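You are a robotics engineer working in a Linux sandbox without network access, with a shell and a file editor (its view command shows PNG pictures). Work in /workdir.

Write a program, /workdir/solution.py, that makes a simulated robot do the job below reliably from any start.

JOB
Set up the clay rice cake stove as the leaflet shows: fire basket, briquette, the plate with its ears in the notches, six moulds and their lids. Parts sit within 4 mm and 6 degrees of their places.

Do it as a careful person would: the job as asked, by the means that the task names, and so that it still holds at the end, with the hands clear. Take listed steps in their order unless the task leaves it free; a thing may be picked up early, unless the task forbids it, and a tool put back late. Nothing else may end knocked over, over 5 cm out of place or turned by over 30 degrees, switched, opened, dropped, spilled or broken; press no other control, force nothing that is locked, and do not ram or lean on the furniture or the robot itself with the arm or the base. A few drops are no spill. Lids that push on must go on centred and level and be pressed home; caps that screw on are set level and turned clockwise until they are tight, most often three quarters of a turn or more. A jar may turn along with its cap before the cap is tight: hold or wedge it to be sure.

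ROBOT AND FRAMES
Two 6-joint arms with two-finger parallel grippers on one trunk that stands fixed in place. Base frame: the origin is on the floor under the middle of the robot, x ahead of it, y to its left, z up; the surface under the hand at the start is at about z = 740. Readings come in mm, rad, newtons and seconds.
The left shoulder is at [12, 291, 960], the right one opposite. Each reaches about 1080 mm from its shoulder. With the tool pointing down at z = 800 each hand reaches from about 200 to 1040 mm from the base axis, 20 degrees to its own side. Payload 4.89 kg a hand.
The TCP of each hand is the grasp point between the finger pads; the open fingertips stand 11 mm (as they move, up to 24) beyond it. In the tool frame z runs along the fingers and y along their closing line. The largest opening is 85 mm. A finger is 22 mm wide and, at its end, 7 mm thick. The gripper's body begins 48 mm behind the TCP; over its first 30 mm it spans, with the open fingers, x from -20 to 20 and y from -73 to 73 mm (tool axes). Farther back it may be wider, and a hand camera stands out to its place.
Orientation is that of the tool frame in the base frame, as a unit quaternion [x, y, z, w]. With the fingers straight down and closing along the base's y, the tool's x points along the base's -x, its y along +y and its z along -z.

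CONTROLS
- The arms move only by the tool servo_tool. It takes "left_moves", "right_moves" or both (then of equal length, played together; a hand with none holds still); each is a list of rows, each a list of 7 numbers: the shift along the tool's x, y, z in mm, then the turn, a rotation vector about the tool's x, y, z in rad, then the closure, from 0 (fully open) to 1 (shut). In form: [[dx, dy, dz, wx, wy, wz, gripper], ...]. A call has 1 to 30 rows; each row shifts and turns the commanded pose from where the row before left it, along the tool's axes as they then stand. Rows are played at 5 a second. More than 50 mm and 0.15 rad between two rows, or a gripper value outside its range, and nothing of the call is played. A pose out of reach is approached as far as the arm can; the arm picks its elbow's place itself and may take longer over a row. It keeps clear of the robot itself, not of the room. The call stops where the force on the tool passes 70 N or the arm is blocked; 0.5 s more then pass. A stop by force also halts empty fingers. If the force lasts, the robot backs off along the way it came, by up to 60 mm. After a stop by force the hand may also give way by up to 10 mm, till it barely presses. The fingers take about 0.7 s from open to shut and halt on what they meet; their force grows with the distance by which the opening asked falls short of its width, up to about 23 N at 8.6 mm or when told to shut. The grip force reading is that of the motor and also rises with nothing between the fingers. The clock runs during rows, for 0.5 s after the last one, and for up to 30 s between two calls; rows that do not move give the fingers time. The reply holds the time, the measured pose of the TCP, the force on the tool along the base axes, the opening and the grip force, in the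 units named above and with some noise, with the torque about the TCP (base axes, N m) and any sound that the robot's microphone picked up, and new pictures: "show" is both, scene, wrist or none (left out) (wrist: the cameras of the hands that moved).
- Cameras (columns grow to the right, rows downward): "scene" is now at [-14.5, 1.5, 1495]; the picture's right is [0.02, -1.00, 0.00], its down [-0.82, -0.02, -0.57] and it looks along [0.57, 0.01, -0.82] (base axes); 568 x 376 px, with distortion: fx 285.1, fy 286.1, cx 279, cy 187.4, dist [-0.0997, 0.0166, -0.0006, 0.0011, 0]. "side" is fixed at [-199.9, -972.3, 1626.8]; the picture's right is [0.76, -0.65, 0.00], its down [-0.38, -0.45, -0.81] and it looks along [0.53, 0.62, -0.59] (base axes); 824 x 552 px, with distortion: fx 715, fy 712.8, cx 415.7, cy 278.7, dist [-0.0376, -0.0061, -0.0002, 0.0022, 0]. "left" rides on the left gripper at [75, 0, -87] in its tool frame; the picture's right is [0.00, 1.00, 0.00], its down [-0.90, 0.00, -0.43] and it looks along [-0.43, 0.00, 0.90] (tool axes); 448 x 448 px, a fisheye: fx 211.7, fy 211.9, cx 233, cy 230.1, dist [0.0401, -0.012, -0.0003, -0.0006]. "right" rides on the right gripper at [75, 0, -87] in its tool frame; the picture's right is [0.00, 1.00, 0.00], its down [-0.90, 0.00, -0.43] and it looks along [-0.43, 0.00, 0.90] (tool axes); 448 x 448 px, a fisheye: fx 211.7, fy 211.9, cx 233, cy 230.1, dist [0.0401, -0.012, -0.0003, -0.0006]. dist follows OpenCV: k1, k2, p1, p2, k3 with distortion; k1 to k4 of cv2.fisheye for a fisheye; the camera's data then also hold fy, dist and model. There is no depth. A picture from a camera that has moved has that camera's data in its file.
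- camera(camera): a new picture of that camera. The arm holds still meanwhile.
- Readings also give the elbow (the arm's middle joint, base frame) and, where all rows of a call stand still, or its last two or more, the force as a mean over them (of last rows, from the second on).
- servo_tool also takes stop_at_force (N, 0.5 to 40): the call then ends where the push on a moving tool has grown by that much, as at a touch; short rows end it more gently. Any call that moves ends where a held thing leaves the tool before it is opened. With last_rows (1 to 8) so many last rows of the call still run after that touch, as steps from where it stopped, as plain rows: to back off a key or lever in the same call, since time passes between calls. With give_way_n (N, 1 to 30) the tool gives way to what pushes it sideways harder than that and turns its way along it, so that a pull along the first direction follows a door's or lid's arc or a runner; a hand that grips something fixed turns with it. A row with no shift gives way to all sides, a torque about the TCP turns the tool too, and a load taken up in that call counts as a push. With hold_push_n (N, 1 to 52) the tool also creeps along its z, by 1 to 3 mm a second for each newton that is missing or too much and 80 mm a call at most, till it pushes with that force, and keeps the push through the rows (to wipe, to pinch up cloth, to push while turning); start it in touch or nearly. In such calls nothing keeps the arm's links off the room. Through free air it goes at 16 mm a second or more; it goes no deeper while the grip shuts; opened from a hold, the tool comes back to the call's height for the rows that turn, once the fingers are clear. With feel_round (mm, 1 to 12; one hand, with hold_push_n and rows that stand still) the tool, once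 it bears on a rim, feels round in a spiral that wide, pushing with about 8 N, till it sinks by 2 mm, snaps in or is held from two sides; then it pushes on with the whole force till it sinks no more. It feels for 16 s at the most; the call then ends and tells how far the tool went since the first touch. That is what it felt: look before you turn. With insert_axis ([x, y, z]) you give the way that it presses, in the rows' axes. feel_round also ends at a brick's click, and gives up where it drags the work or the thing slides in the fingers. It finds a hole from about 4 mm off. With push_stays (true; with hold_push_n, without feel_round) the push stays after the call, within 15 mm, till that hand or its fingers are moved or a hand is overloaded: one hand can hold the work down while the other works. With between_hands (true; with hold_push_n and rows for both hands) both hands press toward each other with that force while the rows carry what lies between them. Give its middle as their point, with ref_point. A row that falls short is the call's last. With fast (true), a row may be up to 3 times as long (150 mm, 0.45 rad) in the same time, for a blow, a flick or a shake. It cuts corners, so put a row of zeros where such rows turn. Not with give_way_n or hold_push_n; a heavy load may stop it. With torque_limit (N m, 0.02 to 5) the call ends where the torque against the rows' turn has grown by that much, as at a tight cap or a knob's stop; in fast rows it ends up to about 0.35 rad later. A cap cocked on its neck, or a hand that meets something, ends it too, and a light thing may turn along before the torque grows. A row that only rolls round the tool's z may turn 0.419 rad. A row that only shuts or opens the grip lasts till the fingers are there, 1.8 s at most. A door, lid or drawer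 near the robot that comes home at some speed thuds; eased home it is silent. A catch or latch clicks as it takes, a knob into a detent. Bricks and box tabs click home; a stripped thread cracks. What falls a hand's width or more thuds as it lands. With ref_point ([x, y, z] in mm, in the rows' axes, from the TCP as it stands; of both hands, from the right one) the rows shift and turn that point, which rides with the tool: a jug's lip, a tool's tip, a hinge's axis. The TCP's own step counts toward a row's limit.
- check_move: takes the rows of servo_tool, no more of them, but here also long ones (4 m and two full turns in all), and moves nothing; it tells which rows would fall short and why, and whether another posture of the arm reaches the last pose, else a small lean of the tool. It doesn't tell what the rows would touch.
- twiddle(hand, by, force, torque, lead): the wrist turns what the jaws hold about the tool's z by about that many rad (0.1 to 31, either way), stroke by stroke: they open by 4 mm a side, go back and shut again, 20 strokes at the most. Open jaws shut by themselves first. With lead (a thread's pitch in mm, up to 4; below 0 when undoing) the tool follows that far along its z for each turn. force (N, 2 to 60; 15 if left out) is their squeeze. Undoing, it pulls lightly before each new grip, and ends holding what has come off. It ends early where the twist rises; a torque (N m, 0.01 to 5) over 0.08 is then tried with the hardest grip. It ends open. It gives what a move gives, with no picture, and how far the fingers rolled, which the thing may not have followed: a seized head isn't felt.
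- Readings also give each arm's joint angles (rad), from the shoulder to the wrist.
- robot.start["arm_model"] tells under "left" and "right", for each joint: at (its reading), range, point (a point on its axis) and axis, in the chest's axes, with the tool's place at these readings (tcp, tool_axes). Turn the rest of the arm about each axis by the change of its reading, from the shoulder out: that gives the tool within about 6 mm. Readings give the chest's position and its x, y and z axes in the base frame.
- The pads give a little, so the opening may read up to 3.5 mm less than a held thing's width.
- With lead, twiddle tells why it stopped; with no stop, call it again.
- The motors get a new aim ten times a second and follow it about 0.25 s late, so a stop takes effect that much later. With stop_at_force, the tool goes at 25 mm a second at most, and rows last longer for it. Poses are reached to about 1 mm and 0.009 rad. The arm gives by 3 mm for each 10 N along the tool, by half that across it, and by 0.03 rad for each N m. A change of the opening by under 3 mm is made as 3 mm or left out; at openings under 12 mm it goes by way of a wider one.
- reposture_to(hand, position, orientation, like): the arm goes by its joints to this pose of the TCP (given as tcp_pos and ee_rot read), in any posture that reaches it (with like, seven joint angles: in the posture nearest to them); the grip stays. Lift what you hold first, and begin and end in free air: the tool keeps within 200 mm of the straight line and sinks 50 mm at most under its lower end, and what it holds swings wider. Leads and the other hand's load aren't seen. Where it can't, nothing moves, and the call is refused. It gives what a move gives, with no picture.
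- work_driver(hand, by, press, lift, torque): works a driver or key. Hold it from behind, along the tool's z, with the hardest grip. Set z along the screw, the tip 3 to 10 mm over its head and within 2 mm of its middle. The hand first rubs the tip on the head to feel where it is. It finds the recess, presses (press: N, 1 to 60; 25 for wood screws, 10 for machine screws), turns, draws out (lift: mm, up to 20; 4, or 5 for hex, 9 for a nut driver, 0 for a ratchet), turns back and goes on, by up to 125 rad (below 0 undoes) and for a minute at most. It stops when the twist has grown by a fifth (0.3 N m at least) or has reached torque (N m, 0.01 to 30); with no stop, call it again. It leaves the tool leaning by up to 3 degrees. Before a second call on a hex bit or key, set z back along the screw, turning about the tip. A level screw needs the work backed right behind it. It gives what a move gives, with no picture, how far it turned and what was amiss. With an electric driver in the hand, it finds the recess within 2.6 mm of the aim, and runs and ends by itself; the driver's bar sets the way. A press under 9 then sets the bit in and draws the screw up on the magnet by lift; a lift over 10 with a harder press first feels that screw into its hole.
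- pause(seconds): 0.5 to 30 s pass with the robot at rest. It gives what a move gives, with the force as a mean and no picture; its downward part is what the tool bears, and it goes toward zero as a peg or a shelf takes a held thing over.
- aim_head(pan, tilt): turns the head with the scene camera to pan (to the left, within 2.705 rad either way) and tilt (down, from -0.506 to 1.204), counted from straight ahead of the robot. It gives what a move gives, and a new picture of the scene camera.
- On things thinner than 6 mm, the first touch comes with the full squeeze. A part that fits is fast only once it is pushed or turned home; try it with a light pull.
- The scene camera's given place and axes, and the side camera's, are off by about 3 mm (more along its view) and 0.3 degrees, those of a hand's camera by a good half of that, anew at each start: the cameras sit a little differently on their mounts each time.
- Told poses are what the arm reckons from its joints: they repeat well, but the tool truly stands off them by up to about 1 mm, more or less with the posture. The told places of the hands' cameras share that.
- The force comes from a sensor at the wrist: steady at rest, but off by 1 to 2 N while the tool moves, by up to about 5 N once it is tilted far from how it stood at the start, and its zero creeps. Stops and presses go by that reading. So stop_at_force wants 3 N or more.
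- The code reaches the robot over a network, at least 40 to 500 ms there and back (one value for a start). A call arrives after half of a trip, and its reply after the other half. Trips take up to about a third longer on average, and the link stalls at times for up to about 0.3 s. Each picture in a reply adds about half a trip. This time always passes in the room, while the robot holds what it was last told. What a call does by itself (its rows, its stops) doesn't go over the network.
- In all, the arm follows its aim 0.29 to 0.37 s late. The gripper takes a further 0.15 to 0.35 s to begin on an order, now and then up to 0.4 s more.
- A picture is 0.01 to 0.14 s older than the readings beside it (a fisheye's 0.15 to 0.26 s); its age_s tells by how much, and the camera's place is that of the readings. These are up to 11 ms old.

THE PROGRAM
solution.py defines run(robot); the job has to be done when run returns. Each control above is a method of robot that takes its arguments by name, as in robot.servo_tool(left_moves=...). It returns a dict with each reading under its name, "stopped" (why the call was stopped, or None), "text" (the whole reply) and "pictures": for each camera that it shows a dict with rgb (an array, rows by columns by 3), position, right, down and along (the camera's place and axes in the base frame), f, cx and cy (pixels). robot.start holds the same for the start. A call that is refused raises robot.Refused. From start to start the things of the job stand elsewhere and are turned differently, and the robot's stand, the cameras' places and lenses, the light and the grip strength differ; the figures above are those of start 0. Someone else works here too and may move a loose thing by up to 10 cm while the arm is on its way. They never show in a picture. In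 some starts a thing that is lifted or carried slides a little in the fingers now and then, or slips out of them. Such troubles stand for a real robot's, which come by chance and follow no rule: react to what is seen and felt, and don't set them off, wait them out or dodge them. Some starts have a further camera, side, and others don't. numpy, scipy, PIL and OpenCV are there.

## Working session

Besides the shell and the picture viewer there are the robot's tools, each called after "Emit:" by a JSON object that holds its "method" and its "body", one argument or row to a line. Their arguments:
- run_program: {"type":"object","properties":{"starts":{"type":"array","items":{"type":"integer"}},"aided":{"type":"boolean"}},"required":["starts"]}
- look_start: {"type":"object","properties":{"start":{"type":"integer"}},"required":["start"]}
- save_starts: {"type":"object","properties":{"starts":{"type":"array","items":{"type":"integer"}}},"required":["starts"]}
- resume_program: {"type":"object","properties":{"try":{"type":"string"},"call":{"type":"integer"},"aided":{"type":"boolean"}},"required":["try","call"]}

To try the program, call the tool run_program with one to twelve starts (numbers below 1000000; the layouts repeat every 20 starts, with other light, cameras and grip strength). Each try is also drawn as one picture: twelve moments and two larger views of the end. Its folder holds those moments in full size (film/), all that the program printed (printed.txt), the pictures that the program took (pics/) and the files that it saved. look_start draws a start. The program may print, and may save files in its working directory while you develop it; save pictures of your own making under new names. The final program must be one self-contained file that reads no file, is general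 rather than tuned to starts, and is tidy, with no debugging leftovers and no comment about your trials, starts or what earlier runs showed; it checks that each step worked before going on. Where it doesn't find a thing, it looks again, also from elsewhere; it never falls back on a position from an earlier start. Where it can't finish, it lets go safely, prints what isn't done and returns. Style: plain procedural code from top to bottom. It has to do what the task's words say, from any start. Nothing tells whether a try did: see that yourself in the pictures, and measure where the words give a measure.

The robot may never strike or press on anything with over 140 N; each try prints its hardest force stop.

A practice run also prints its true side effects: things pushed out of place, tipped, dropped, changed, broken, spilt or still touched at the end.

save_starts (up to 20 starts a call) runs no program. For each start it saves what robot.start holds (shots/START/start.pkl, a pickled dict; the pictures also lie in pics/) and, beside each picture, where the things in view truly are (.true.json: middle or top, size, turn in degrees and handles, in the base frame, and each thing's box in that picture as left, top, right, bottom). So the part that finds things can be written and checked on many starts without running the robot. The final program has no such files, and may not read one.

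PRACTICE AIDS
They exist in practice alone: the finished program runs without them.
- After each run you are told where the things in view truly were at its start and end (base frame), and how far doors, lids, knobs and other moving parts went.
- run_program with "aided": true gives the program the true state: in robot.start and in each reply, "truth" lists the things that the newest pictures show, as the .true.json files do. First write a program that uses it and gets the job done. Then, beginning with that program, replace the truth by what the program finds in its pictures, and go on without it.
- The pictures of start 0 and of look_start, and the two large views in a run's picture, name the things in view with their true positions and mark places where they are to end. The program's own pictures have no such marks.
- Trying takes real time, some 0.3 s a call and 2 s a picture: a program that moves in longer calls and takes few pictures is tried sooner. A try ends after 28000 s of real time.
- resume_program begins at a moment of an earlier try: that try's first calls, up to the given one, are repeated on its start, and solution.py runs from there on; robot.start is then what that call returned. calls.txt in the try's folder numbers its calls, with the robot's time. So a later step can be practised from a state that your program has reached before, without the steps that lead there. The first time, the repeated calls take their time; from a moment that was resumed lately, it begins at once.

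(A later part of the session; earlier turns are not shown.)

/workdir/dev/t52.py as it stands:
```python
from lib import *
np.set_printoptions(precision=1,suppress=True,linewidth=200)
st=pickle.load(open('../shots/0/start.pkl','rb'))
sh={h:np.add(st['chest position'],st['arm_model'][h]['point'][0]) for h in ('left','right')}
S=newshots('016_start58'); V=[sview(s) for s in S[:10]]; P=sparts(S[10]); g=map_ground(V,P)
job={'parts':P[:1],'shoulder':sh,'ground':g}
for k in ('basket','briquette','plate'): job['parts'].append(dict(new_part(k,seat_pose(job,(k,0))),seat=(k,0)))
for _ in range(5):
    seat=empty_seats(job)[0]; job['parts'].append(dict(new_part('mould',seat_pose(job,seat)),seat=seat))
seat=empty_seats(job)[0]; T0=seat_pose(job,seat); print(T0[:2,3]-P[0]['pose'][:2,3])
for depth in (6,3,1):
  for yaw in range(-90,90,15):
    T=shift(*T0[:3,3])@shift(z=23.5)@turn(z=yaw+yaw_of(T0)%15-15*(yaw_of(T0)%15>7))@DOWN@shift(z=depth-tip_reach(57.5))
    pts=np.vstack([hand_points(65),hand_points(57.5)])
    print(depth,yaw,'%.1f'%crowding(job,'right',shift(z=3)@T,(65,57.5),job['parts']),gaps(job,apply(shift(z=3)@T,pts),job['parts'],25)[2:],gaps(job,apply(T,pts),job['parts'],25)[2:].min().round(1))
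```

```bash
cd /workdir && cat src/a_geo.py
```

```text
"""Set up the clay rice cake stove: fire basket, briquette, plate, six moulds, six lids.

Every part is found in the cameras' pictures by its colours and located by fitting its outline.
The left arm builds the stove, the right arm sets the moulds and lids. Each part is looked at
before it is gripped, in the hand, and in its place; one that is lost or sits badly is taken again.
Lengths are in mm, angles in degrees, poses are 4 x 4 matrices in the base frame.
"""
import collections
import functools

import cv2
import numpy as np
from scipy import ndimage
from scipy.spatial.transform import Rotation

TABLE = 740.0
WOOD, CLAY, BROWN, BLACK, PALE = range(5)

# Half sections of the parts: radius, height over the foot, colour of the face up to the next corner.
SECTIONS = {
    "brazier": [(0, 0, CLAY), (92, 0, CLAY), (96, 30, CLAY), (125.6, 116, CLAY), (124.2, 118, CLAY),
                (114, 118, CLAY), (113.4, 103, BROWN), (102, 103, BROWN), (75, 67.5, BROWN), (45.5, 44, BROWN),
                (29.6, 44, BROWN), (29.6, 10, BROWN), (0, 10, BROWN)],
    "basket": [(0, 0, BLACK), (42, 0, BLACK), (48.5, 34, BLACK), (47.2, 34, BLACK), (40.9, 4, BLACK),
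               (0, 4, BLACK)],
    "briquette": [(0, 0, BLACK), (28.4, 0, BLACK), (28.4, 44, BLACK), (0, 44, BLACK)],
    "plate": [(0, 0, BROWN), (15.2, 0, BROWN), (15.2, 49, BROWN), (13, 51, BROWN), (0, 51, BROWN)],
    "mould": [(0, 0, CLAY), (17.5, 0, CLAY), (22.5, 8, CLAY), (23, 17, CLAY), (28.3, 17, CLAY), (28.7, 29.3, CLAY),
              (24.1, 30, BROWN), (19, 14, BROWN), (14, 5, BROWN), (0, 4, BROWN)],
    "lid": [(0, 0, CLAY), (20, 0, CLAY), (21.5, 6, CLAY), (28.1, 8.3, CLAY), (7, 16, CLAY), (8.2, 20, CLAY),
            (8.2, 33, CLAY), (6.5, 35, CLAY), (0, 35, CLAY)],
}
CREASES = {"brazier": [10], "basket": [3, 4], "briquette": [2]}
PLATE_RADIUS, PLATE_THICK, EAR_REACH, EAR_HALF = 111.5, 10.0, 133.4, 15.0
HOLE_RADIUS, HOLE_RING = 25.3, 72.2
NOTCH_HALF, LEDGE = 17.5, 103.0
GRID = 0.25


class Stuck(Exception):
    """The job can't go on."""


# ---------------------------------------------------------------- poses

def shift(x=0.0, y=0.0, z=0.0):
    pose = np.eye(4)
    pose[:3, 3] = x, y, z
    return pose


def turn(x=0.0, y=0.0, z=0.0):
    """A turn by a rotation vector in degrees."""
    pose = np.eye(4)
    pose[:3, :3] = Rotation.from_rotvec([x, y, z], degrees=True).as_matrix()
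    return pose


def invert(pose):
    return np.linalg.inv(pose)


def apply(pose, points):
    return np.asarray(points, float) @ pose[:3, :3].T + pose[:3, 3]


def unit(vectors):
    return vectors / (np.linalg.norm(vectors, axis=-1, keepdims=True) + 1e-12)


def tilt_of(pose):
    return np.degrees(np.arccos(np.clip(pose[2, 2], -1, 1)))


def yaw_of(pose):
    """The turn about the vertical that is left when the tilt is taken out."""
    return np.degrees(np.arctan2(pose[1, 0] - pose[0, 1], pose[0, 0] + pose[1, 1]))


def apart(a, b):
    """Level distance between two poses."""
    return np.hypot(*(a[:2, 3] - b[:2, 3]))


def circle(radius, z, count, x=0.0, y=0.0):
    """Points of a level circle and their tangents, six numbers to a row."""
    a = (np.arange(count) + 0.5) * 2 * np.pi / count
    return np.c_[x + radius * np.cos(a), y + radius * np.sin(a), np.full(count, z), -np.sin(a), np.cos(a), 0 * a]


def line(start, end, count):
    start, end = np.array(start, float), np.array(end, float)
    along = (np.arange(count)[:, None] + 0.5) / count
    return np.c_[start + along * (end - start), np.tile(unit(end - start), (count, 1))]


# ---------------------------------------------------------------- shapes of the parts

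def hole_centres():
    """The plate's six holes in its own frame, whose x runs through the ears."""
    a = np.radians(30 + 60 * np.arange(6))
    return np.c_[HOLE_RING * np.cos(a), HOLE_RING * np.sin(a)]


def build_shape(kind):
    """A part's table of signed distances and colours, and the curves that may show as edges."""
    section = np.array(SECTIONS[kind], float)
    radius, height = section[:, :2].max(0)
    cells = np.stack(np.meshgrid(np.arange(0, radius + 30, GRID), np.arange(-30, height + 30, GRID),
                                 indexing="ij"), -1)
    nearest = np.full(cells.shape[:2], 1e9)
    colour = np.zeros(cells.shape[:2], int)
    inside = np.zeros(cells.shape[:2], bool)
    for a, b in zip(section[:-1], section[1:]):
        side, offset = b[:2] - a[:2], cells - a[:2]
        gap = np.linalg.norm(offset - np.clip(offset @ side / (side @ side), 0, 1)[..., None] * side, axis=-1)
        colour[gap < nearest] = a[2]
        nearest = np.minimum(nearest, gap)
        if side[1]:
            spans = (a[1] > cells[..., 1]) != (b[1] > cells[..., 1])
            inside ^= spans & (offset[..., 0] < offset[..., 1] * side[0] / side[1])
    curves = [circle(r, z, int(np.clip(2 * r, 16, 120))) for r, z, _ in section if r > 0]
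    creases = []
    if kind == "plate":
        for z, into in ((0, curves), (PLATE_THICK, creases)):
            into.append(circle(PLATE_RADIUS, z, 120))
            into += [circle(HOLE_RADIUS, z, 32, x, y) for x, y in hole_centres()]
            for s in (-1, 1):
                into.append(line((s * EAR_REACH, -EAR_HALF, z), (s * EAR_REACH, EAR_HALF, z), 8))
                into += [line((s * 112, y, z), (s * EAR_REACH, y, z), 8) for y in (-EAR_HALF, EAR_HALF)]
        radius = EAR_REACH
    if kind == "brazier":
        creases += [line((s * 115, y, 118), (s * 122, y, 118), 8) for s in (-1, 1) for y in (-NOTCH_HALF, NOTCH_HALF)]
    creases += [circle(*section[corner, :2], 60) for corner in CREASES.get(kind, ())]
    return {"distance": np.where(inside, -nearest, nearest), "colour": colour, "section": section,
            "curves": np.vstack(curves), "creases": np.vstack(creases + [np.zeros((0, 6))]),
            "radius": radius, "height": height, "size": np.hypot(radius, height / 2) + 1}


SHAPES = {kind: build_shape(kind) for kind in SECTIONS}


def distance_to(kind, points):
    """Signed distance from points in a part's frame to its surface, and the colour there."""
    shape = SHAPES[kind]
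    x, y, z = np.abs(points[:, 0]), np.abs(points[:, 1]), points[:, 2]
    r = np.hypot(x, y)
    i = np.minimum(r / GRID + 0.5, shape["colour"].shape[0] - 1).astype(int)
    j = np.clip((z + 30) / GRID + 0.5, 0, shape["colour"].shape[1] - 1).astype(int)
    beyond = np.hypot(r - i * GRID, z + 30 - j * GRID)
    gap = shape["distance"][i, j]
    gap = np.where(beyond > GRID, np.hypot(gap, beyond), gap)
    if kind == "brazier":
        gap = np.maximum(gap, np.minimum(NOTCH_HALF - y, z - LEDGE))
    if kind == "plate":
        flat = np.minimum(r - PLATE_RADIUS, np.maximum(x - EAR_REACH, y - EAR_HALF))
        for hx, hy in hole_centres()[:2]:
            flat = np.maximum(flat, HOLE_RADIUS - np.hypot(x - hx, y - hy))
        gap = np.minimum(gap, np.maximum(flat, np.abs(z - PLATE_THICK / 2) - PLATE_THICK / 2))
    return gap, shape["colour"][i, j]


def trace(kind, eye, directions):
    """Cast rays in a part's frame: the depth of each hit (inf for a miss) and its colour (-1)."""
    shape = SHAPES[kind]
    middle = np.array([0, 0, shape["height"] / 2]) - eye
    mid_depth = directions @ middle
    chord = shape["size"] ** 2 - (middle @ middle - mid_depth ** 2)
    half = np.sqrt(np.maximum(chord, 0))
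    depth, end = np.maximum(mid_depth - half, 0), mid_depth + half
    colour = np.full(len(directions), -1)
    live = np.flatnonzero(chord > 0)
    for _ in range(90):
        if not len(live):
            break
        gap, met = distance_to(kind, eye + directions[live] * depth[live, None])
        hit = gap < 0.02
        colour[live[hit]] = met[hit]
        depth[live] += np.where(hit, 0, np.maximum(gap, 0.3))
        live = live[~hit & (depth[live] < end[live])]
    return np.where(colour >= 0, depth, np.inf), colour


def render(parts, eye, directions):
    """Cast rays at several parts: the depth and colour of each ray's first hit."""
    depth, colour = np.full(len(directions), np.inf), np.full(len(directions), -1)
    for part in parts:
        back = invert(part["pose"])
        met_depth, met = trace(part["kind"], apply(back, eye), directions @ back[:3, :3].T)
        colour, depth = np.where(met_depth < depth, met, colour), np.minimum(depth, met_depth)
    return depth, colour


def flanks(kind, eye):
    """Points where a round part's smooth faces turn away from the eye, with their tangents."""
    rows = [np.zeros(6)]
    section = SHAPES[kind]["section"]
    for a, b in zip(section[:-1, :2], section[1:, :2]):
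        dr, dz = b - a
        if abs(dz) < 4:
            continue
        count = int(np.ceil(np.hypot(dr, dz) / 4))
        for r, z in a + (np.arange(count)[:, None] + 0.5) / count * (b - a):
            cosine = (r - dr / dz * (z - eye[2])) / (np.hypot(eye[0], eye[1]) + 1e-9)
            if abs(cosine) < 1:
                for phi in np.arctan2(eye[1], eye[0]) + np.arccos(cosine) * np.array([-1, 1]):
                    rows.append([r * np.cos(phi), r * np.sin(phi), z, dr * np.cos(phi), dr * np.sin(phi), dz])
    return np.array(rows)[1:]


def outline(kind, eye):
    """A part's edges as seen from an eye in its frame.

    Gives the points, the way across each edge, and the colours on the near and far side (-1: none).
    """
    shape = SHAPES[kind]
    rows = np.vstack([shape["creases"], shape["curves"], flanks(kind, eye)])
    points, sight = rows[:, :3], rows[:, :3] - eye
    across = unit(np.cross(rows[:, 3:], sight))
    depth, colour = trace(kind, eye, unit(np.vstack([sight - 0.4 * across, sight + 0.4 * across])))
    depth = np.minimum(depth.reshape(2, -1), 1e6) - np.linalg.norm(sight, axis=1)
    colour = colour.reshape(2, -1)
    swap = depth[1] < depth[0]
    near, far = np.where(swap, colour[::-1], colour)
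    crease = np.arange(len(rows)) < len(shape["creases"])
    seen = (depth.min(0) > -5) & (depth.min(0) < 2) & (crease | (near != far))
    return points[seen], np.where(swap[:, None], -across, across)[seen], near[seen], far[seen]


# ---------------------------------------------------------------- shape of the hand

def tip_reach(opening):
    """How far the fingertips stand beyond the TCP."""
    return float(np.interp(opening, [0, 17, 29, 42, 59, 72, 85], [23.6, 23.9, 23.4, 21.9, 18.9, 15.5, 10.5]))


def hand_boxes(opening):
    """The fingers, their links, the body and the camera, as boxes (x, y and z ranges) in the tool frame."""
    g, t = opening / 2, tip_reach(opening)
    half = [(11, g, g + 7.5, t - 30, t), (8, g, g + 13, t - 30, t - 7), (14, g, g + 17, t - 45, t - 30),
            (20, max(g - 12, 0), g + 22, -48, t - 45), (14, g, g + 31, -48, t - 42), (14, g, g + 36, -48, t - 52),
            (14, 30, 51, -48, -39), (14, 30, 63, -95, -48), (20, 0, 25, -95, -48), (20, 25, max(g + 32, 45), -95, -48),
            (38, 0, 20, -140, -70), (38, 20, 45, -140, -70)]
    boxes = [(-x, x, s * y0, s * y1, z0, z1) for x, y0, y1, z0, z1 in half for s in (-1, 1)]
    return boxes + [(38, 95, -22, 22, -125, -72)]


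def box_points(box, spacing):
    """Points on the faces of a box."""
    axes = [np.linspace(a, b, int(np.ceil(abs(b - a) / spacing)) + 1) for a, b in np.reshape(box, (3, 2))]
    points = np.stack(np.meshgrid(*axes, indexing="ij"), -1).reshape(-1, 3)
    return points[(points == box[0::2]).any(1) | (points == box[1::2]).any(1)]
```

```bash
cd /workdir && cat src/c_move.py
```

```text
# ---------------------------------------------------------------- moving the arms

DOWN = turn(y=180)  # the tool pointing down
FULL_OPENING = 85.2
MOST_LEAN = 58.0
LEAFLET_HEIGHT = 280.0


def split(tool):
    """A tool pose as its position, its turn about the vertical and its lean."""
    upright = tool @ DOWN
    yaw = yaw_of(upright)
    return np.r_[tool[:3, 3], yaw, Rotation.from_matrix((turn(z=-yaw) @ upright)[:3, :3]).as_rotvec(degrees=True)]


def join(values):
    return shift(*values[:3]) @ turn(z=values[3]) @ turn(*values[4:]) @ DOWN


def tool_pose(job, hand):
    pose = shift(*job["reading"][hand + "_tcp_pos"])
    pose[:3, :3] = Rotation.from_quat(job["reading"][hand + "_ee_rot"]).as_matrix()
    return pose


def opening_of(job, hand):
    return job["reading"][hand + "_opening"]


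def rows_through(job, hand, poses):
    """Rows for servo_tool that lead from the hand's last aim through these poses."""
    rows = []
    for before, after in zip([job["aim"][hand]] + poses, poses):
        change = invert(before) @ after
        rows.append([*change[:3, 3].tolist(), *Rotation.from_matrix(change[:3, :3]).as_rotvec().tolist(),
                     1 - job["opening"][hand] / FULL_OPENING])
    return rows


def move(job, hand, goals, step=45.0, **options):
    """Move in straight lines through poses; tells whether the tool got to the last one."""
    poses = []
    for before, after in zip([job["aim"][hand]] + goals, goals):
        a, b = split(before), split(after)
        count = max(np.linalg.norm(b[:3] - a[:3]) / step, (abs(b[3] - a[3]) + np.linalg.norm(b[4:] - a[4:])) / 8)
        poses += [join(values) for values in np.linspace(a, b, int(count) + 2)[1:]]
    if not options:
        poses += [poses[-1]] * 2
    for first in range(0, len(poses), 30):
        batch = poses[first:first + 30]
        job["reading"] = job["robot"].servo_tool(**{hand + "_moves": rows_through(job, hand, batch)}, **options)
        job["aim"][hand] = batch[-1]
        miss = split(tool_pose(job, hand)) - split(batch[-1])
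        if job["reading"]["stopped"] or np.linalg.norm(miss[:3]) > 5 or np.linalg.norm(miss[3:]) > 3:
            job["aim"][hand] = tool_pose(job, hand)
            return False
    return True


def corrected(job, hand, pose):
    """What to aim at to reach a pose close by, given how far the tool now stands off its aim."""
    return shift(*(job["aim"][hand] - tool_pose(job, hand))[:3, 3]) @ pose


def set_fingers(job, hand, opening):
    job["opening"][hand] = opening
    job["reading"] = job["robot"].servo_tool(**{hand + "_moves": rows_through(job, hand, [job["aim"][hand]] * 2)})


def look(job, hand):
    job["reading"] = {**job["reading"], **job["robot"].camera(camera=hand)}
    return make_view(job["reading"]["pictures"][hand], opening_of(job, hand), job["mount"].get(hand, np.eye(4)))


def in_reach(job, hand, poses):
    """Ask the robot whether the arm can go through these poses."""
    start, first = split(job["aim"][hand]), split(poses[0])
    start[2] = first[2] = max(start[2], first[2] + 20) if np.linalg.norm(start[:2] - first[:2]) < 100 else first[2]
    rows = rows_through(job, hand, [join(values) for values in np.linspace(start, first, 4)[1:]] + poses)
    return "every row is in reach" in job["robot"].check_move(**{hand + "_moves": rows})["text"]


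# ---------------------------------------------------------------- room round the hand

def wrist_of(job, hand, tool):
    """Points along the wrist's links, and how hard the pose is for the arm: 0 when easy, inf when out of reach."""
    shoulder = job["shoulder"][hand]
    knuckle = apply(tool, [0, 0, -242])
    x, y = knuckle[:2] - shoulder[:2]
    inward = -np.sign(shoulder[1])
    heading = np.arctan2(y, x) - inward * np.arcsin(min(134 / np.hypot(x, y), 1))
    forward = np.array([np.cos(heading), np.sin(heading), 0])
    sideways = np.cross([0, 0, 1], forward)
    bend = knuckle - 100 * unit(np.cross(tool[:3, 2], sideways))
    links = [apply(tool, [0, 0, -160]), knuckle, bend, bend - 127 * inward * sideways]
    out = (bend - shoulder) @ forward
    spare = min(815 - np.hypot(out, bend[2] - shoulder[2]), out - 125)
    yaw, lean = split(tool)[3], tilt_of(tool @ DOWN)
    to_wall = job["ground"]["back"] - max(tool[0, 3] + 35, *np.array(links)[:, 0])
    if spare < 0 or to_wall < 70 or lean > MOST_LEAN or max(abs(yaw), abs(yaw - np.degrees(heading))) > 160:
        return np.zeros((0, 3)), np.inf
    points = np.vstack([np.linspace(a, b, 4) for a, b in zip(links, links[1:])])
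    return points, 0.5 * max(35 - spare, 0) + 3 * (yaw / 90) ** 2 + 0.3 * lean


@functools.cache
def hand_points(opening):
    return np.vstack([box_points(box, 4 if box[5] > -10 else 12) for box in hand_boxes(opening)])


def gaps(job, points, parts, horizon):
    """The least distance from points to the leaflet and its like, to the table and to each part, up to a horizon."""
    height = points[:, 2] - TABLE
    found = [np.maximum(ground_at(job["ground"], "room", points), height - LEAFLET_HEIGHT).min(), height.min()]
    for part in parts:
        shape = SHAPES[part["kind"]]
        offsets = points - apply(part["pose"], [0, 0, shape["height"] / 2])
        near = points[np.einsum("ij,ij->i", offsets, offsets) < (shape["size"] + horizon) ** 2]
        if len(near):
            found.append(distance_to(part["kind"], apply(invert(part["pose"]), near))[0].min())
    return np.minimum(found, horizon)


def crowding(job, hand, tool, openings, parts):
    """How little room the hand has as it comes to a pose along its fingers: inf where it would touch."""
    links, strain = wrist_of(job, hand, tool)
    if np.isinf(strain):
        return np.inf
    points = [hand_points(opening) for opening in openings] + [hand_points(max(openings))[::2] - [0, 0, 25]]
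    room = gaps(job, apply(tool, np.vstack(points)), parts, 25)
    room[0] = min(room[0], gaps(job, links, [], 75)[0] - 50)
    if room[1:].min() < 0.5 or gaps(job, links, parts, 55)[1:].min() < 51:
        return np.inf
    return np.sum(3 * np.maximum(8 - room, 0) + 0.2 * (25 - room))


def lift_needed(job, hand, tool, points, margin):
    """How far a pose has to be raised for the hand and what it carries to pass freely."""
    links = wrist_of(job, hand, tool)[0]
    points = apply(tool, points)
    lowest = max(TABLE + job["headroom"] + margin - points[:, 2].min(), 0)
    for lift in np.arange(lowest, lowest + 400, 6):
        if gaps(job, points + [0, 0, lift], job["parts"], margin).min() >= margin:
            if not len(links) or gaps(job, links + [0, 0, lift], job["parts"], 60).min() >= 60:
                break
    return lift


def route(job, hand, goal, load):
    """Poses on a way to the goal that is clear of everything and, with a load, no higher than need be."""
    start, end = split(job["aim"][hand]), split(goal)
    points = hand_points(round(max(opening_of(job, hand), job["opening"][hand])))[::3]
    if load:
        points = np.vstack([points, apply(load["pose"], SHAPES[load["kind"]]["curves"][:, :3])])
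    length = np.linalg.norm(end[:2] - start[:2])
    along = np.linspace(0, 1, 2 * int(max(length / 44, np.abs(end[3:] - start[3:]).max() / 8)) + 3)
    routes = []
    for detour in (0, 70, 140):
        stations = start + along[:, None] * (end - start)
        stations[:, 0] -= detour * np.sin(np.pi * along)
        if load:
            stations[:, 2] = min(start[2], end[2])
        lifts = np.array([lift_needed(job, hand, join(values), points, 16 if load else 35) for values in stations])
        needed = np.where(lifts > 0, stations[:, 2] + lifts, 0)
        height = np.maximum(stations[:, 2], ndimage.maximum_filter1d(needed, 5 if load else 7))
        height[[0, -1]] = np.maximum(height[[0, -1]], (start[2], end[2]))
        height = (height - 1.2 * length * np.abs(along - along[:, None])).max(1)
        stations[:, 2] = np.minimum(np.maximum.accumulate(height), np.maximum.accumulate(height[::-1])[::-1])
        blocked = any(np.isinf(wrist_of(job, hand, join(values))[1]) for values in stations[1:-1])
        routes.append((stations[:, 2].max() + 0.3 * detour + 1000 * blocked, stations))
        if not blocked and (not load or length < 150 or stations[:, 2].max() < max(start[2], end[2]) + 60):
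            break
    stations = min(routes, key=lambda entry: entry[0])[1]
    poses = [join(values) for values in stations[::1 if load else 2]]
    # The arm cuts corners, so it rests for a row above each end of the way.
    rise = [poses[0]] * 2 * bool(stations[0, 2] > start[2] + 1)
    fall = [poses[-1], goal] * bool(stations[-1, 2] > end[2] + 1)
    return rise + poses[1:] + fall


def travel(job, hand, goal, load=None):
    """Go to a pose; tells whether the tool got there. After a bump it draws back upward."""
    if move(job, hand, route(job, hand, goal, load), 35.0 if load else 49.0):
        return True
    if "force" in (job["reading"]["stopped"] or "") or np.linalg.norm(job["reading"][hand + "_contact_force"]) > 15:
        move(job, hand, [shift(z=70) @ job["aim"][hand]], 20.0)
        job["bumps"] += 1
        job["stove moved"] = True
        if job["bumps"] == 3:
            raise Stuck("the hand keeps meeting something in its way")
    return False


def park(job, hand):
    """Move an empty hand out of the way, to its own side."""
    side = np.sign(job["shoulder"][hand][1])
    middle = job["parts"][0]["pose"][1, 3] if job["parts"] else 0.0
    goal = shift(480, side * max(side * middle + 450, 380), TABLE + 330) @ DOWN
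    if np.linalg.norm((job["aim"][hand] - goal)[:3, 3]) > 20:
        job["opening"][hand] = FULL_OPENING
        travel(job, hand, goal)


def use(job, hand):
    """Work with this hand from now on, the other one being out of its way."""
    job["hand"] = hand
    park(job, "left" if hand == "right" else "right")


def look_down(job, hand, spot, height, yaw=0.0):
    """A picture from above a spot, or from as near to that as the hand can get."""
    tool = shift(*spot[:2], TABLE + height) @ turn(z=yaw) @ shift(x=CAMERA[0, 3]) @ DOWN
    offset = tool[:2, 3] - job["shoulder"][hand][:2]
    tool[:2, 3] += offset * (np.clip(np.linalg.norm(offset), 320, 830) / np.linalg.norm(offset) - 1)
    tool[0, 3] = np.clip(tool[0, 3], 280, job["ground"]["back"] - 130)
    job["opening"][hand] = FULL_OPENING
    travel(job, hand, shift(z=lift_needed(job, hand, tool, hand_points(FULL_OPENING), 14)) @ tool)
    return look(job, hand)
```

```bash
cd /workdir && cat src/e_work.py
```

```text
# ---------------------------------------------------------------- choosing a grip

# Where the fingers meet a part (radius, height, lean of the wall), its width there, the openings for
# taking it and letting it go, how deep the tips go, and between which tilts of the part the grip serves.
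Grip = collections.namedtuple("Grip", "radius height wall width wide narrow depths tilts")
GRIPS = {
    "basket": [Grip(45.7, 26, 11, 3, 26, 14, (8, 5), (0, 180))],
    "briquette": [Grip(0, 29, 0, 57, 80, 66, (6, 2), (0, 180)), Grip(0, 22, 90, 44, 66, 56, (-4, -12), (65, 115))],
    "plate": [Grip(0, 35, 0, 30.5, 60, 50, (15, 10), (0, 180))],
    "mould": [Grip(0, 23.5, 0, 57.5, 76, 65, (6, 3, 1), (0, 160)), Grip(0, 20, 0, 57.5, 76, 66, (3, 1), (120, 180))],
    "lid": [Grip(0, 27, 0, 16.5, 40, 30, (8, 5, 2), (0, 70)), Grip(0, 7, 0, 56, 76, 68, (8, 5, 2), (25, 180))],
}
# A part that touches higher than this above its seat has met a rim.
PLAY = {"basket": 3.5, "briquette": 8.0, "plate": 7.0, "mould": 6.5, "lid": 3.5}
# A part that is let go on the table with less tilt than this falls back on its foot.
RIGHTS_ITSELF = {"basket": 35, "briquette": 35, "plate": 5, "mould": 35, "lid": 55}
HOVER = 45.0
UPRIGHT = 25.0  # a part that leans more is first stood on the table


def realign(old, new):
    """The new pose of a round part, with no turn about its own axis from the old one."""
    return new @ turn(z=-yaw_of(invert(old) @ new))


def free_spot(job, hand, kind, near):
    """A roomy place on the table, in easy reach, where a part can be stood for a moment."""
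    spots = level_grid(near, 400, 20, TABLE).reshape(-1, 3)
    room = np.minimum(ground_at(job["ground"], "room", spots), ground_at(job["ground"], "inland", spots) + 70)
    for part in job["parts"]:
        tall = 50 * (part["kind"] == "brazier")
        gap = np.linalg.norm(spots[:, :2] - part["pose"][:2, 3], axis=1) - SHAPES[part["kind"]]["radius"] - tall
        room = np.minimum(room, gap)
    room -= SHAPES[kind]["radius"]
    far = np.linalg.norm(spots[:, :2] - job["shoulder"][hand][:2], axis=1)
    cost = 4 * np.maximum(110 - room, 0) + 0.5 * np.linalg.norm(spots[:, :2] - near[:2], axis=1)
    cost += 2 * np.maximum(np.abs(far - 560) - 130, 0)
    cost += 1e4 * (ground_at(job["ground"], "inland", spots) < SHAPES[kind]["radius"] + 20)
    return spots[cost.argmin()]


def ranked(options, further_cost):
    """Options (cost, value) by their whole cost; the further cost is worked out only where it can matter."""
    rated, best = [], np.inf
    for cost, value in sorted(options, key=lambda option: option[0]):
        if cost < best:
            rated.append((cost + further_cost(value), value))
            best = min(best, rated[-1][0])
    return sorted((option for option in rated if option[0] < np.inf), key=lambda option: option[0])


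def placings(job, hand, load, seat, spot):
    """The poses in which a held part can be put in its seat or, with no seat, on a spot of the table."""
    kind, grip, tool_in_part = load["kind"], load["grip"], invert(load["pose"])
    if seat:
        poses = [(0, seat_pose(job, seat) @ turn(z=yaw)) for yaw in range(0, 360, 180 if kind == "plate" else 15)]
    else:
        poses = []
        for lie in [turn(y=tilt) for tilt in range(-170, 181, 10)] + [turn(x=90), turn(x=-90)]:
            if tilt_of(lie @ tool_in_part @ DOWN) < MOST_LEAN:
                cost = 2.5 * tilt_of(lie) + 200 * (tilt_of(lie) > RIGHTS_ITSELF[kind])
                lowest = apply(lie, SHAPES[kind]["curves"][:, :3])[:, 2].min()
                poses += [(cost, shift(*spot) @ turn(z=yaw) @ shift(z=-lowest) @ lie) for yaw in range(0, 360, 30)]
    options = [(cost + wrist_of(job, hand, pose @ tool_in_part)[1], pose) for cost, pose in poses]
    return ranked(options, lambda pose: crowding(job, hand, shift(z=3) @ pose @ tool_in_part,
                                                 (grip.narrow, grip.width), job["parts"]))


def plan_grasp(job, hand, part, seat):
    """The grip, and the part's pose in the hand, that suit both the taking and the putting down."""
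    kind, tilt = part["kind"], tilt_of(part["pose"])
    rest = dict(job, parts=all_but(job, part))
    spot = free_spot(rest, hand, kind, part["pose"][:3, 3])
    heading = np.degrees(np.arctan2(part["pose"][1, 2], part["pose"][0, 2])) * (tilt > 1)
    pose = part["pose"] if kind == "plate" else realign(turn(z=heading) @ turn(y=tilt), part["pose"])
    options = []
    for grip in GRIPS[kind]:
        if not grip.tilts[0] <= tilt <= grip.tilts[1]:
            continue
        for pitch in range(-170, 181, 10) if tilt > UPRIGHT else (0, -15, 15, -30, 30, -42, 42):
            for depth in grip.depths:
                tool = (shift(0, grip.radius, grip.height) @ turn(x=-grip.wall) @ turn(y=pitch) @ DOWN
                        @ shift(z=depth - tip_reach(grip.width)))
                if distance_to(kind, apply(tool, hand_points(grip.width + 6)))[0].min() < 0.5:
                    continue
                for yaw in range(0, 360, 15):
                    if tilt > UPRIGHT and abs((pose @ turn(z=yaw) @ tool)[2, 1]) > 0.4:
                        continue
                    strain = wrist_of(job, hand, pose @ turn(z=yaw) @ tool)[1] + 4 * (grip.depths[0] - depth)
                    for wide in (grip.wide, grip.narrow):
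                        in_hand = invert(turn(z=yaw * (kind == "plate")) @ tool)
                        load = {"kind": kind, "grip": grip, "pose": in_hand}
                        options.append((strain + 25 * (wide < grip.wide), (load, pose @ turn(z=yaw) @ tool, wide)))
    place_costs = {}

    def further_cost(option):
        load, tool, wide = option
        cost = crowding(job, hand, tool, (wide, load["grip"].width), rest["parts"])
        cost += 30 * sum(np.allclose(split(tool), split(before), 0, 20) for before in job["tried"])
        key = load["pose"].tobytes()
        if cost < np.inf and key not in place_costs:
            direct = placings(rest, hand, load, seat, spot) if tilt <= UPRIGHT else []
            via_table = [] if direct else placings(rest, hand, load, None, spot)
            place_costs[key] = direct[0][0] if direct else 100 + via_table[0][0] if via_table else np.inf
        return cost + place_costs.get(key, 0)

    for _, (load, tool, wide) in ranked(options, further_cost)[:20]:
        if in_reach(job, hand, [tool @ shift(z=-HOVER), tool]):
            return dict(load, direct=tilt <= UPRIGHT), tool, wide
    return None


# ---------------------------------------------------------------- taking and placing

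def take(job, hand, part, load, tool, wide):
    """Look at a part from close by, grip it and lift it; tells whether the hand holds it."""
    kind, planned = part["kind"], part["pose"]
    job["tried"].append(tool)
    job["opening"][hand] = wide
    if not travel(job, hand, tool @ shift(z=-HOVER)):
        return False
    view = look(job, hand)
    if part["views"]:
        part["pose"], quality = rate_pose(kind, planned, part["views"] + [view] * 2, all_but(job, part), (5, 3, 2, 2))
        there = quality > 0.25 and colour_match(view, kind, part["pose"], all_but(job, part))[0] > 0.6
    else:
        part["range"] = np.inf
        there = any(part is other for other in update_parts(job, view, [part]))
    if not there:
        forget(job, part)
        return False
    pose = part["pose"] if kind == "plate" else realign(planned, part["pose"])
    tool = pose @ invert(planned) @ tool
    if apart(pose, planned) > 15 or np.isinf(crowding(job, hand, tool, (wide,), all_but(job, part))):
        return False
    tool = corrected(job, hand, tool)
    above = tool @ shift(z=-HOVER + 5)
    reached = move(job, hand, [above, tool], 10.0, stop_at_force=6)
    if reached:
        set_fingers(job, hand, 0)
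    forget(job, part)
    if not reached or abs(opening_of(job, hand) - load["grip"].width - 1) > 4.5:
        set_fingers(job, hand, wide)
        move(job, hand, [above])
        return False
    load["width"] = opening_of(job, hand)
    job["suspects"].pop()
    job["tried"].pop()
    job["load"] = load
    overhung = pose[2, 3] < TABLE + 40 and 80 < apart(pose, job["parts"][0]["pose"]) < 126 + SHAPES[kind]["radius"]
    move(job, hand, [tool @ shift(z=-60) if overhung else shift(z=25) @ tool], 15.0)
    return check_load(job, hand) is not None


def check_load(job, hand):
    """See how the part lies in the hand; gives the picture, or None once the hand is empty."""
    load = job["load"]
    kind, view, tool = load["kind"], look(job, hand), tool_pose(job, hand)
    expected = tool @ load["pose"]
    if abs(opening_of(job, hand) - load["width"]) > 3.5 or opening_of(job, hand) < 2.5:
        print(f"The {kind} has slipped out of the hand; looking for it.")
        job["suspects"].append(expected[:3, 3])
        job["load"] = None
        return None
    pads = tool @ shift(z=tip_reach(load["width"]) - 8)
    firm, slid = (fit(kind, shift(z=-slide) @ expected, [view], IN_HAND, job["parts"], frame=pads) for slide in (0, 6))
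    pose, support, _ = slid if slid[1] > firm[1] + 0.1 else firm
    if support > 0.4:
        load["pose"] = invert(tool) @ (pose if kind == "plate" else realign(expected, pose))
    elif colour_match(view, kind, expected, job["parts"])[0] < 0.8:
        load["direct"] = False
    return view


def release(job, hand):
    """Open the fingers and draw them off the part."""
    set_fingers(job, hand, job["load"]["grip"].narrow)
    job["load"] = None
    move(job, hand, [job["aim"][hand] @ shift(z=-HOVER)], 25.0)


def lower(job, hand, goal):
    """Go down to a pose and a little beyond until the part touches; gives how far above the pose that was."""
    top = max(job["aim"][hand][2, 3] - goal[2, 3] - 2, 18)
    for heights in ((top, 16), (15, *range(8, -9, -2))):
        aim = corrected(job, hand, goal)
        if not move(job, hand, [shift(z=z) @ aim for z in heights], 10.0, stop_at_force=4):
            break
    return tool_pose(job, hand)[2, 3] - goal[2, 3]


def let_go(job, hand):
    """Set the held part down on whatever is under it, and note the place."""
    load, tool = job["load"], job["aim"][hand]
    lowest = apply(tool @ load["pose"], SHAPES[load["kind"]]["curves"][:, :3])[:, 2].min()
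    lower(job, hand, shift(z=TABLE - lowest) @ tool)
    job["suspects"].append((tool_pose(job, hand) @ load["pose"])[:3, 3])
    release(job, hand)


def carry(job, hand, seat):
    """Carry the held part to above its seat, or with none above a free spot; gives the pose that it is to get."""
    load = job["load"]
    spot = free_spot(job, hand, load["kind"], (job["aim"][hand] @ load["pose"])[:3, 3])
    for _, pose in placings(job, hand, load, seat, spot)[:12]:
        rise = max(40 if load["kind"] == "lid" else 25, TABLE + 135 - pose[2, 3]) if seat else 25
        tool = pose @ invert(load["pose"])
        if in_reach(job, hand, [shift(z=rise) @ tool, tool]):
            travel(job, hand, shift(z=rise) @ tool, load)
            return pose
    return None


def stand_on_table(job, hand):
    """Set the held part down on a free spot, as upright as the hand can."""
    pose = carry(job, hand, None)
    if check_load(job, hand) is None:
        return
    if pose is not None and apart(tool_pose(job, hand) @ job["load"]["pose"], pose) < 15:
        move(job, hand, [shift(z=20) @ pose @ invert(job["load"]["pose"])], 15.0)
    let_go(job, hand)


def put(job, hand, seat):
    """Bring the held part to its seat, feel it home and let it go; tells whether it got so far."""
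    load = job["load"]
    pose = carry(job, hand, seat)
    for _ in range(3 if pose is not None else 0):
        offset = invert(seat_pose(job, seat)) @ pose
        view = check_load(job, hand)
        if view is None:
            return False
        held = tool_pose(job, hand) @ load["pose"]
        if apart(held, pose) > 15 or not load["direct"]:
            break
        if not follow_stove(job, view, [new_part(load["kind"], held)]):
            job["stove moved"] = True
            break
        pose = seat_pose(job, seat) @ offset
        goal, above = pose @ invert(load["pose"]), job["aim"][hand]
        gap = lower(job, hand, goal)
        if abs(opening_of(job, hand) - load["width"]) < 3.5 and gap < PLAY[load["kind"]]:
            release(job, hand)
            return True
        move(job, hand, [shift(z=above[2, 3] - job["aim"][hand][2, 3]) @ job["aim"][hand]], 15.0)
    job["suspects"].append(seat_pose(job, seat)[:3, 3])
    stand_on_table(job, hand)
    return False


# ---------------------------------------------------------------- the job

def fill_seat(job, seat):
    """One try at getting a part into its seat."""
    kind, brazier = seat[0], job["parts"][0]
    if job["stove moved"]:
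        job["stove moved"] = False
        refind_stove(job, job["hand"])
    search(job, kind)
    if seated(job, seat):
        return
    if not loose(job, kind):
        raise Stuck(f"no loose {kind} is to be seen")
    part = min(loose(job, kind), key=lambda part: apart(part["pose"], brazier["pose"]) + 400 * part["failures"]
               - 300 * bool(part["views"]))
    if part["failures"] == 6:
        raise Stuck(f"the {kind} lies where neither hand can take it")
    job["headroom"] = max(SHAPES[other["kind"]]["height"] for other in loose(job))
    hands = ("right", "left") if (kind in ("mould", "lid")) != (part["failures"] % 3 == 2) else ("left", "right")
    if 520 < part["range"] < np.inf:
        use(job, hands[0])
        if not any(part is other for other in update_parts(job, look_down(job, hands[0], part["pose"][:3, 3], 200))):
            forget(job, part)
            return
    for hand in hands:
        use(job, hand)
        plan = plan_grasp(job, hand, part, seat)
        if plan:
            break
    if not plan or not take(job, hand, part, *plan):
        part["failures"] += 1
        return
    if not job["load"]["direct"]:
        stand_on_table(job, hand)
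    elif put(job, hand, seat):
        part = in_seat(job, [look(job, hand)], seat)
        if part:
            job["parts"].append(part)
        else:
            job["suspects"].append(seat_pose(job, seat)[:3, 3])


def review(job, kind):
    """Look over all the moulds or lids together, and give up the seats where one has come adrift."""
    hand = job["hand"]
    view = look_down(job, hand, job["parts"][0]["pose"][:3, 3], 210)
    follow_stove(job, view, [])
    for seat in [(kind, number) for number in range(COUNT[kind])]:
        spot = seat_pose(job, seat)[:3, 3]
        if in_seat(job, [view], seat) is None and in_seat(job, [look_down(job, hand, spot, 180)], seat) is None:
            forget(job, seated(job, seat))


def new_job(robot):
    """All that is known about the hands, the table and the parts."""
    start, hands = robot.start, ("left", "right")
    job = {
        "robot": robot,
        "reading": start,
        "shoulder": {hand: np.add(start["chest position"], start["arm_model"][hand]["point"][0]) for hand in hands},
        "opening": dict.fromkeys(hands, FULL_OPENING),  # as last asked
        "mount": {},  # each hand camera's error, once measured
        "hand": "left",  # the one at work
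        "load": None,  # what it holds
        "ground": map_ground([make_view(start["pictures"][hand], FULL_OPENING) for hand in hands], []),
        "parts": [],  # the brazier first
        "headroom": SHAPES["plate"]["height"],  # of the tallest loose part
        "suspects": [],  # places where a missing part may be
        "tried": [],  # grips that failed
        "bumps": 0,
        "stove moved": False,
    }
    job["aim"] = {hand: tool_pose(job, hand) for hand in hands}
    return job


def run(robot):
    job = new_job(robot)
    reviews_left = {"mould": 3, "lid": 3}
    try:
        survey(job)
        for _ in range(60):
            if not empty_seats(job):
                break
            kind, number = empty_seats(job)[0]
            fill_seat(job, (kind, number))
            if reviews_left.get(kind) and all(seat[0] != kind for seat in empty_seats(job)):
                reviews_left[kind] -= 1
                review(job, kind)
    except (Stuck, robot.Refused) as trouble:
        print("Stopping:", trouble)
    if job["load"]:
        let_go(job, job["hand"])
    for hand in job["aim"]:
        park(job, hand)
    undone = collections.Counter(kind for kind, _ in empty_seats(job))
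    if undone:
        print("Not in place:", ", ".join(f"{count} x {kind}" for kind, count in undone.items()))
    else:
        print("The stove is set up.")
```

```bash
cd /workdir/dev && python3 t52.py && (timeout 500 python3 t51.py 0 > /tmp/o0.txt & timeout 500 python3 t51.py 1 > /tmp/o1.txt; wait; cat /tmp/o0.txt /tmp/o1.txt)
```

```text
[ 36.  -62.6]
6 -90 inf [ 8.3 25.   3.5 22.8 -0.3] -1.8
6 -75 inf [14.2  3.5 12.8 -0.4] -2.1
6 -60 51.4 [17.6  3.5  4.1  4.1] 0.5
6 -45 inf [14.2  3.5 -0.4 12.8] -2.1
6 -30 inf [ 8.3 25.   3.5 -0.3 22.8] -1.8
6 -15 inf [ 3.8 25.   3.5 -0.4] -2.1
6 0 58.8 [ 1.3 25.  25.   3.5  4.1] 0.5
6 15 inf [ 0.4 25.  25.   3.5 12.8] 0.1
6 30 43.6 [ 1.3 25.  25.   3.5 22.8 22.8] 0.5
6 45 inf [ 0.4 25.  25.   3.5 12.8] 0.1
6 60 58.8 [ 1.3 25.  25.   3.5  4.1] 0.5
6 75 inf [ 3.8 25.   3.5 -0.4] -2.1
3 -90 34.0 [ 8.9  6.5 22.8  2.2] -0.3
3 -75 36.1 [14.6  6.5 12.8  1.8] -0.4
3 -60 35.1 [20.   6.5  5.   5. ] 3.5
3 -45 36.1 [14.6  6.5  1.8 12.8] -0.4
3 -30 34.0 [ 8.9  6.5  2.2 22.8] -0.3
3 -15 44.7 [ 5.  25.   6.5  1.8] -0.4
3 0 39.0 [ 3.5 25.  25.   6.5  5. ] 1.3
3 15 32.2 [ 3.3 25.  25.   5.6 12.8] 0.4
3 30 26.9 [ 3.5 25.  25.   6.5 22.8 22.8] 1.3
3 45 32.2 [ 3.3 25.  25.   5.6 12.8] 0.4
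3 60 39.0 [ 3.5 25.  25.   6.5  5. ] 1.3
3 75 44.7 [ 5.  25.   6.5  1.8] -0.4
1 -90 24.2 [ 9.8  8.5 22.8  3.6] 1.6
1 -75 29.9 [15.2  8.5 12.9  2.1] 1.3
1 -60 29.2 [21.7  8.5  5.1  5.1] 4.5
1 -45 29.9 [15.2  8.5  2.1 12.9] 1.3
1 -30 24.2 [ 9.8  8.5  3.6 22.8] 1.6
1 -15 33.9 [ 6.5 25.   8.5  2.1] 1.3
1 0 27.7 [ 5.4 25.   8.5  5.1] 2.6
1 15 25.4 [ 5.3 25.  25.   5.7 12.9] 2.3
1 30 16.0 [ 5.4 25.   8.1 22.8 22.8] 2.6
1 45 25.4 [ 5.3 25.  25.   5.7 12.9] 2.3
1 60 27.7 [ 5.4 25.   8.5  5.1] 2.6
1 75 33.9 [ 6.5 25.   8.5  2.1] 1.3
0 [556.  41.] 776 y60 p0 r15.7 | 776 y-30 p0 r7.6 | 776 y-30 p0 r7.6 | 776 y30 p0 r7.6 | 776 y-75 p0 r12.5 | 781 y-30 p0 r2.6
6 [557.  39.] 776 y-60 p0 r15.7 | 776 y30 p0 r7.6 | 776 y30 p0 r7.6 | 776 y-30 p0 r7.6 | 776 y75 p0 r12.5 | 781 y30 p0 r2.6
2 [608.  -9.] 776 y-60 p0 r15.7 | 776 y30 p0 r7.6 | 776 y30 p0 r7.6 | 776 y-30 p0 r7.6 | 776 y75 p0 r12.5 | 781 y30 p0 r2.6
4 [506. -10.] 776 y-60 p0 r15.7 | 776 y30 p0 r7.6 | 776 y30 p0 r7.6 | 776 y-30 p0 r7.6 | 776 y75 p0 r12.5 | 781 y30 p0 r2.6
8 [507.  41.] 776 y-60 p0 r15.7 | 776 y30 p0 r7.6 | 776 y30 p0 r7.6 | 776 y-30 p0 r7.6 | 776 y75 p0 r12.5 | 781 y30 p0 r2.6
18 [607. 139.] 776 y-60 p0 r15.7 | 776 y30 p0 r7.6 | 776 y30 p0 r7.6 | 776 y-30 p0 r7.6 | 776 y75 p0 r12.5 | 781 y30 p0 r2.6
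12 [556.  41.] 776 y-60 p0 r15.7 | 776 y30 p0 r7.6 | 776 y30 p0 r7.6 | 776 y-30 p0 r7.6 | 776 y75 p0 r12.5 | 781 y30 p0 r2.6
13 [456.  39.] 776 y60 p0 r15.7 | 776 y-30 p0 r7.6 | 776 y-30 p0 r7.6 | 776 y30 p0 r7.6 | 776 y-75 p0 r12.5 | 781 y-30 p0 r2.6
17 [557.  40.] 776 y-60 p0 r15.7 | 776 y30 p0 r7.6 | 776 y30 p0 r7.6 | 776 y-30 p0 r7.6 | 776 y75 p0 r12.5 | 781 y30 p0 r2.6
1 [756. -10.] 776 y-60 p0 r15.7 | 776 y30 p0 r7.6 | 776 y30 p0 r7.6 | 776 y-30 p0 r7.6 | 776 y75 p0 r12.5 | 781 y30 p0 r2.6
3 [605. -11.] 776 y60 p0 r15.7 | 776 y-30 p0 r7.6 | 776 y-30 p0 r7.6 | 776 y30 p0 r7.6 | 776 y-75 p0 r12.5 | 781 y-30 p0 r2.6
5 [557.  90.] 776 y-60 p0 r15.7 | 776 y30 p0 r7.6 | 776 y30 p0 r7.6 | 776 y-30 p0 r7.6 | 776 y75 p0 r12.5 | 781 y30 p0 r2.6
7 [507. -59.] 776 y-60 p0 r15.7 | 776 y30 p0 r7.6 | 776 y30 p0 r7.6 | 776 y-30 p0 r7.6 | 776 y75 p0 r12.5 | 781 y30 p0 r2.6
9 [558. 141.] 776 y-60 p0 r15.7 | 776 y30 p0 r7.6 | 776 y30 p0 r7.6 | 776 y-30 p0 r7.6 | 776 y75 p0 r12.5 | 781 y30 p0 r2.6
11 [458.  39.] 776 y60 p0 r15.7 | 776 y-30 p0 r7.6 | 776 y-30 p0 r7.6 | 776 y30 p0 r7.6 | 776 y-75 p0 r12.5
15 [458. -10.] 776 y-60 p0 r15.7 | 776 y30 p0 r7.6 | 776 y30 p0 r7.6 | 776 y-30 p0 r7.6 | 776 y75 p0 r12.5 | 781 y30 p0 r2.6
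```

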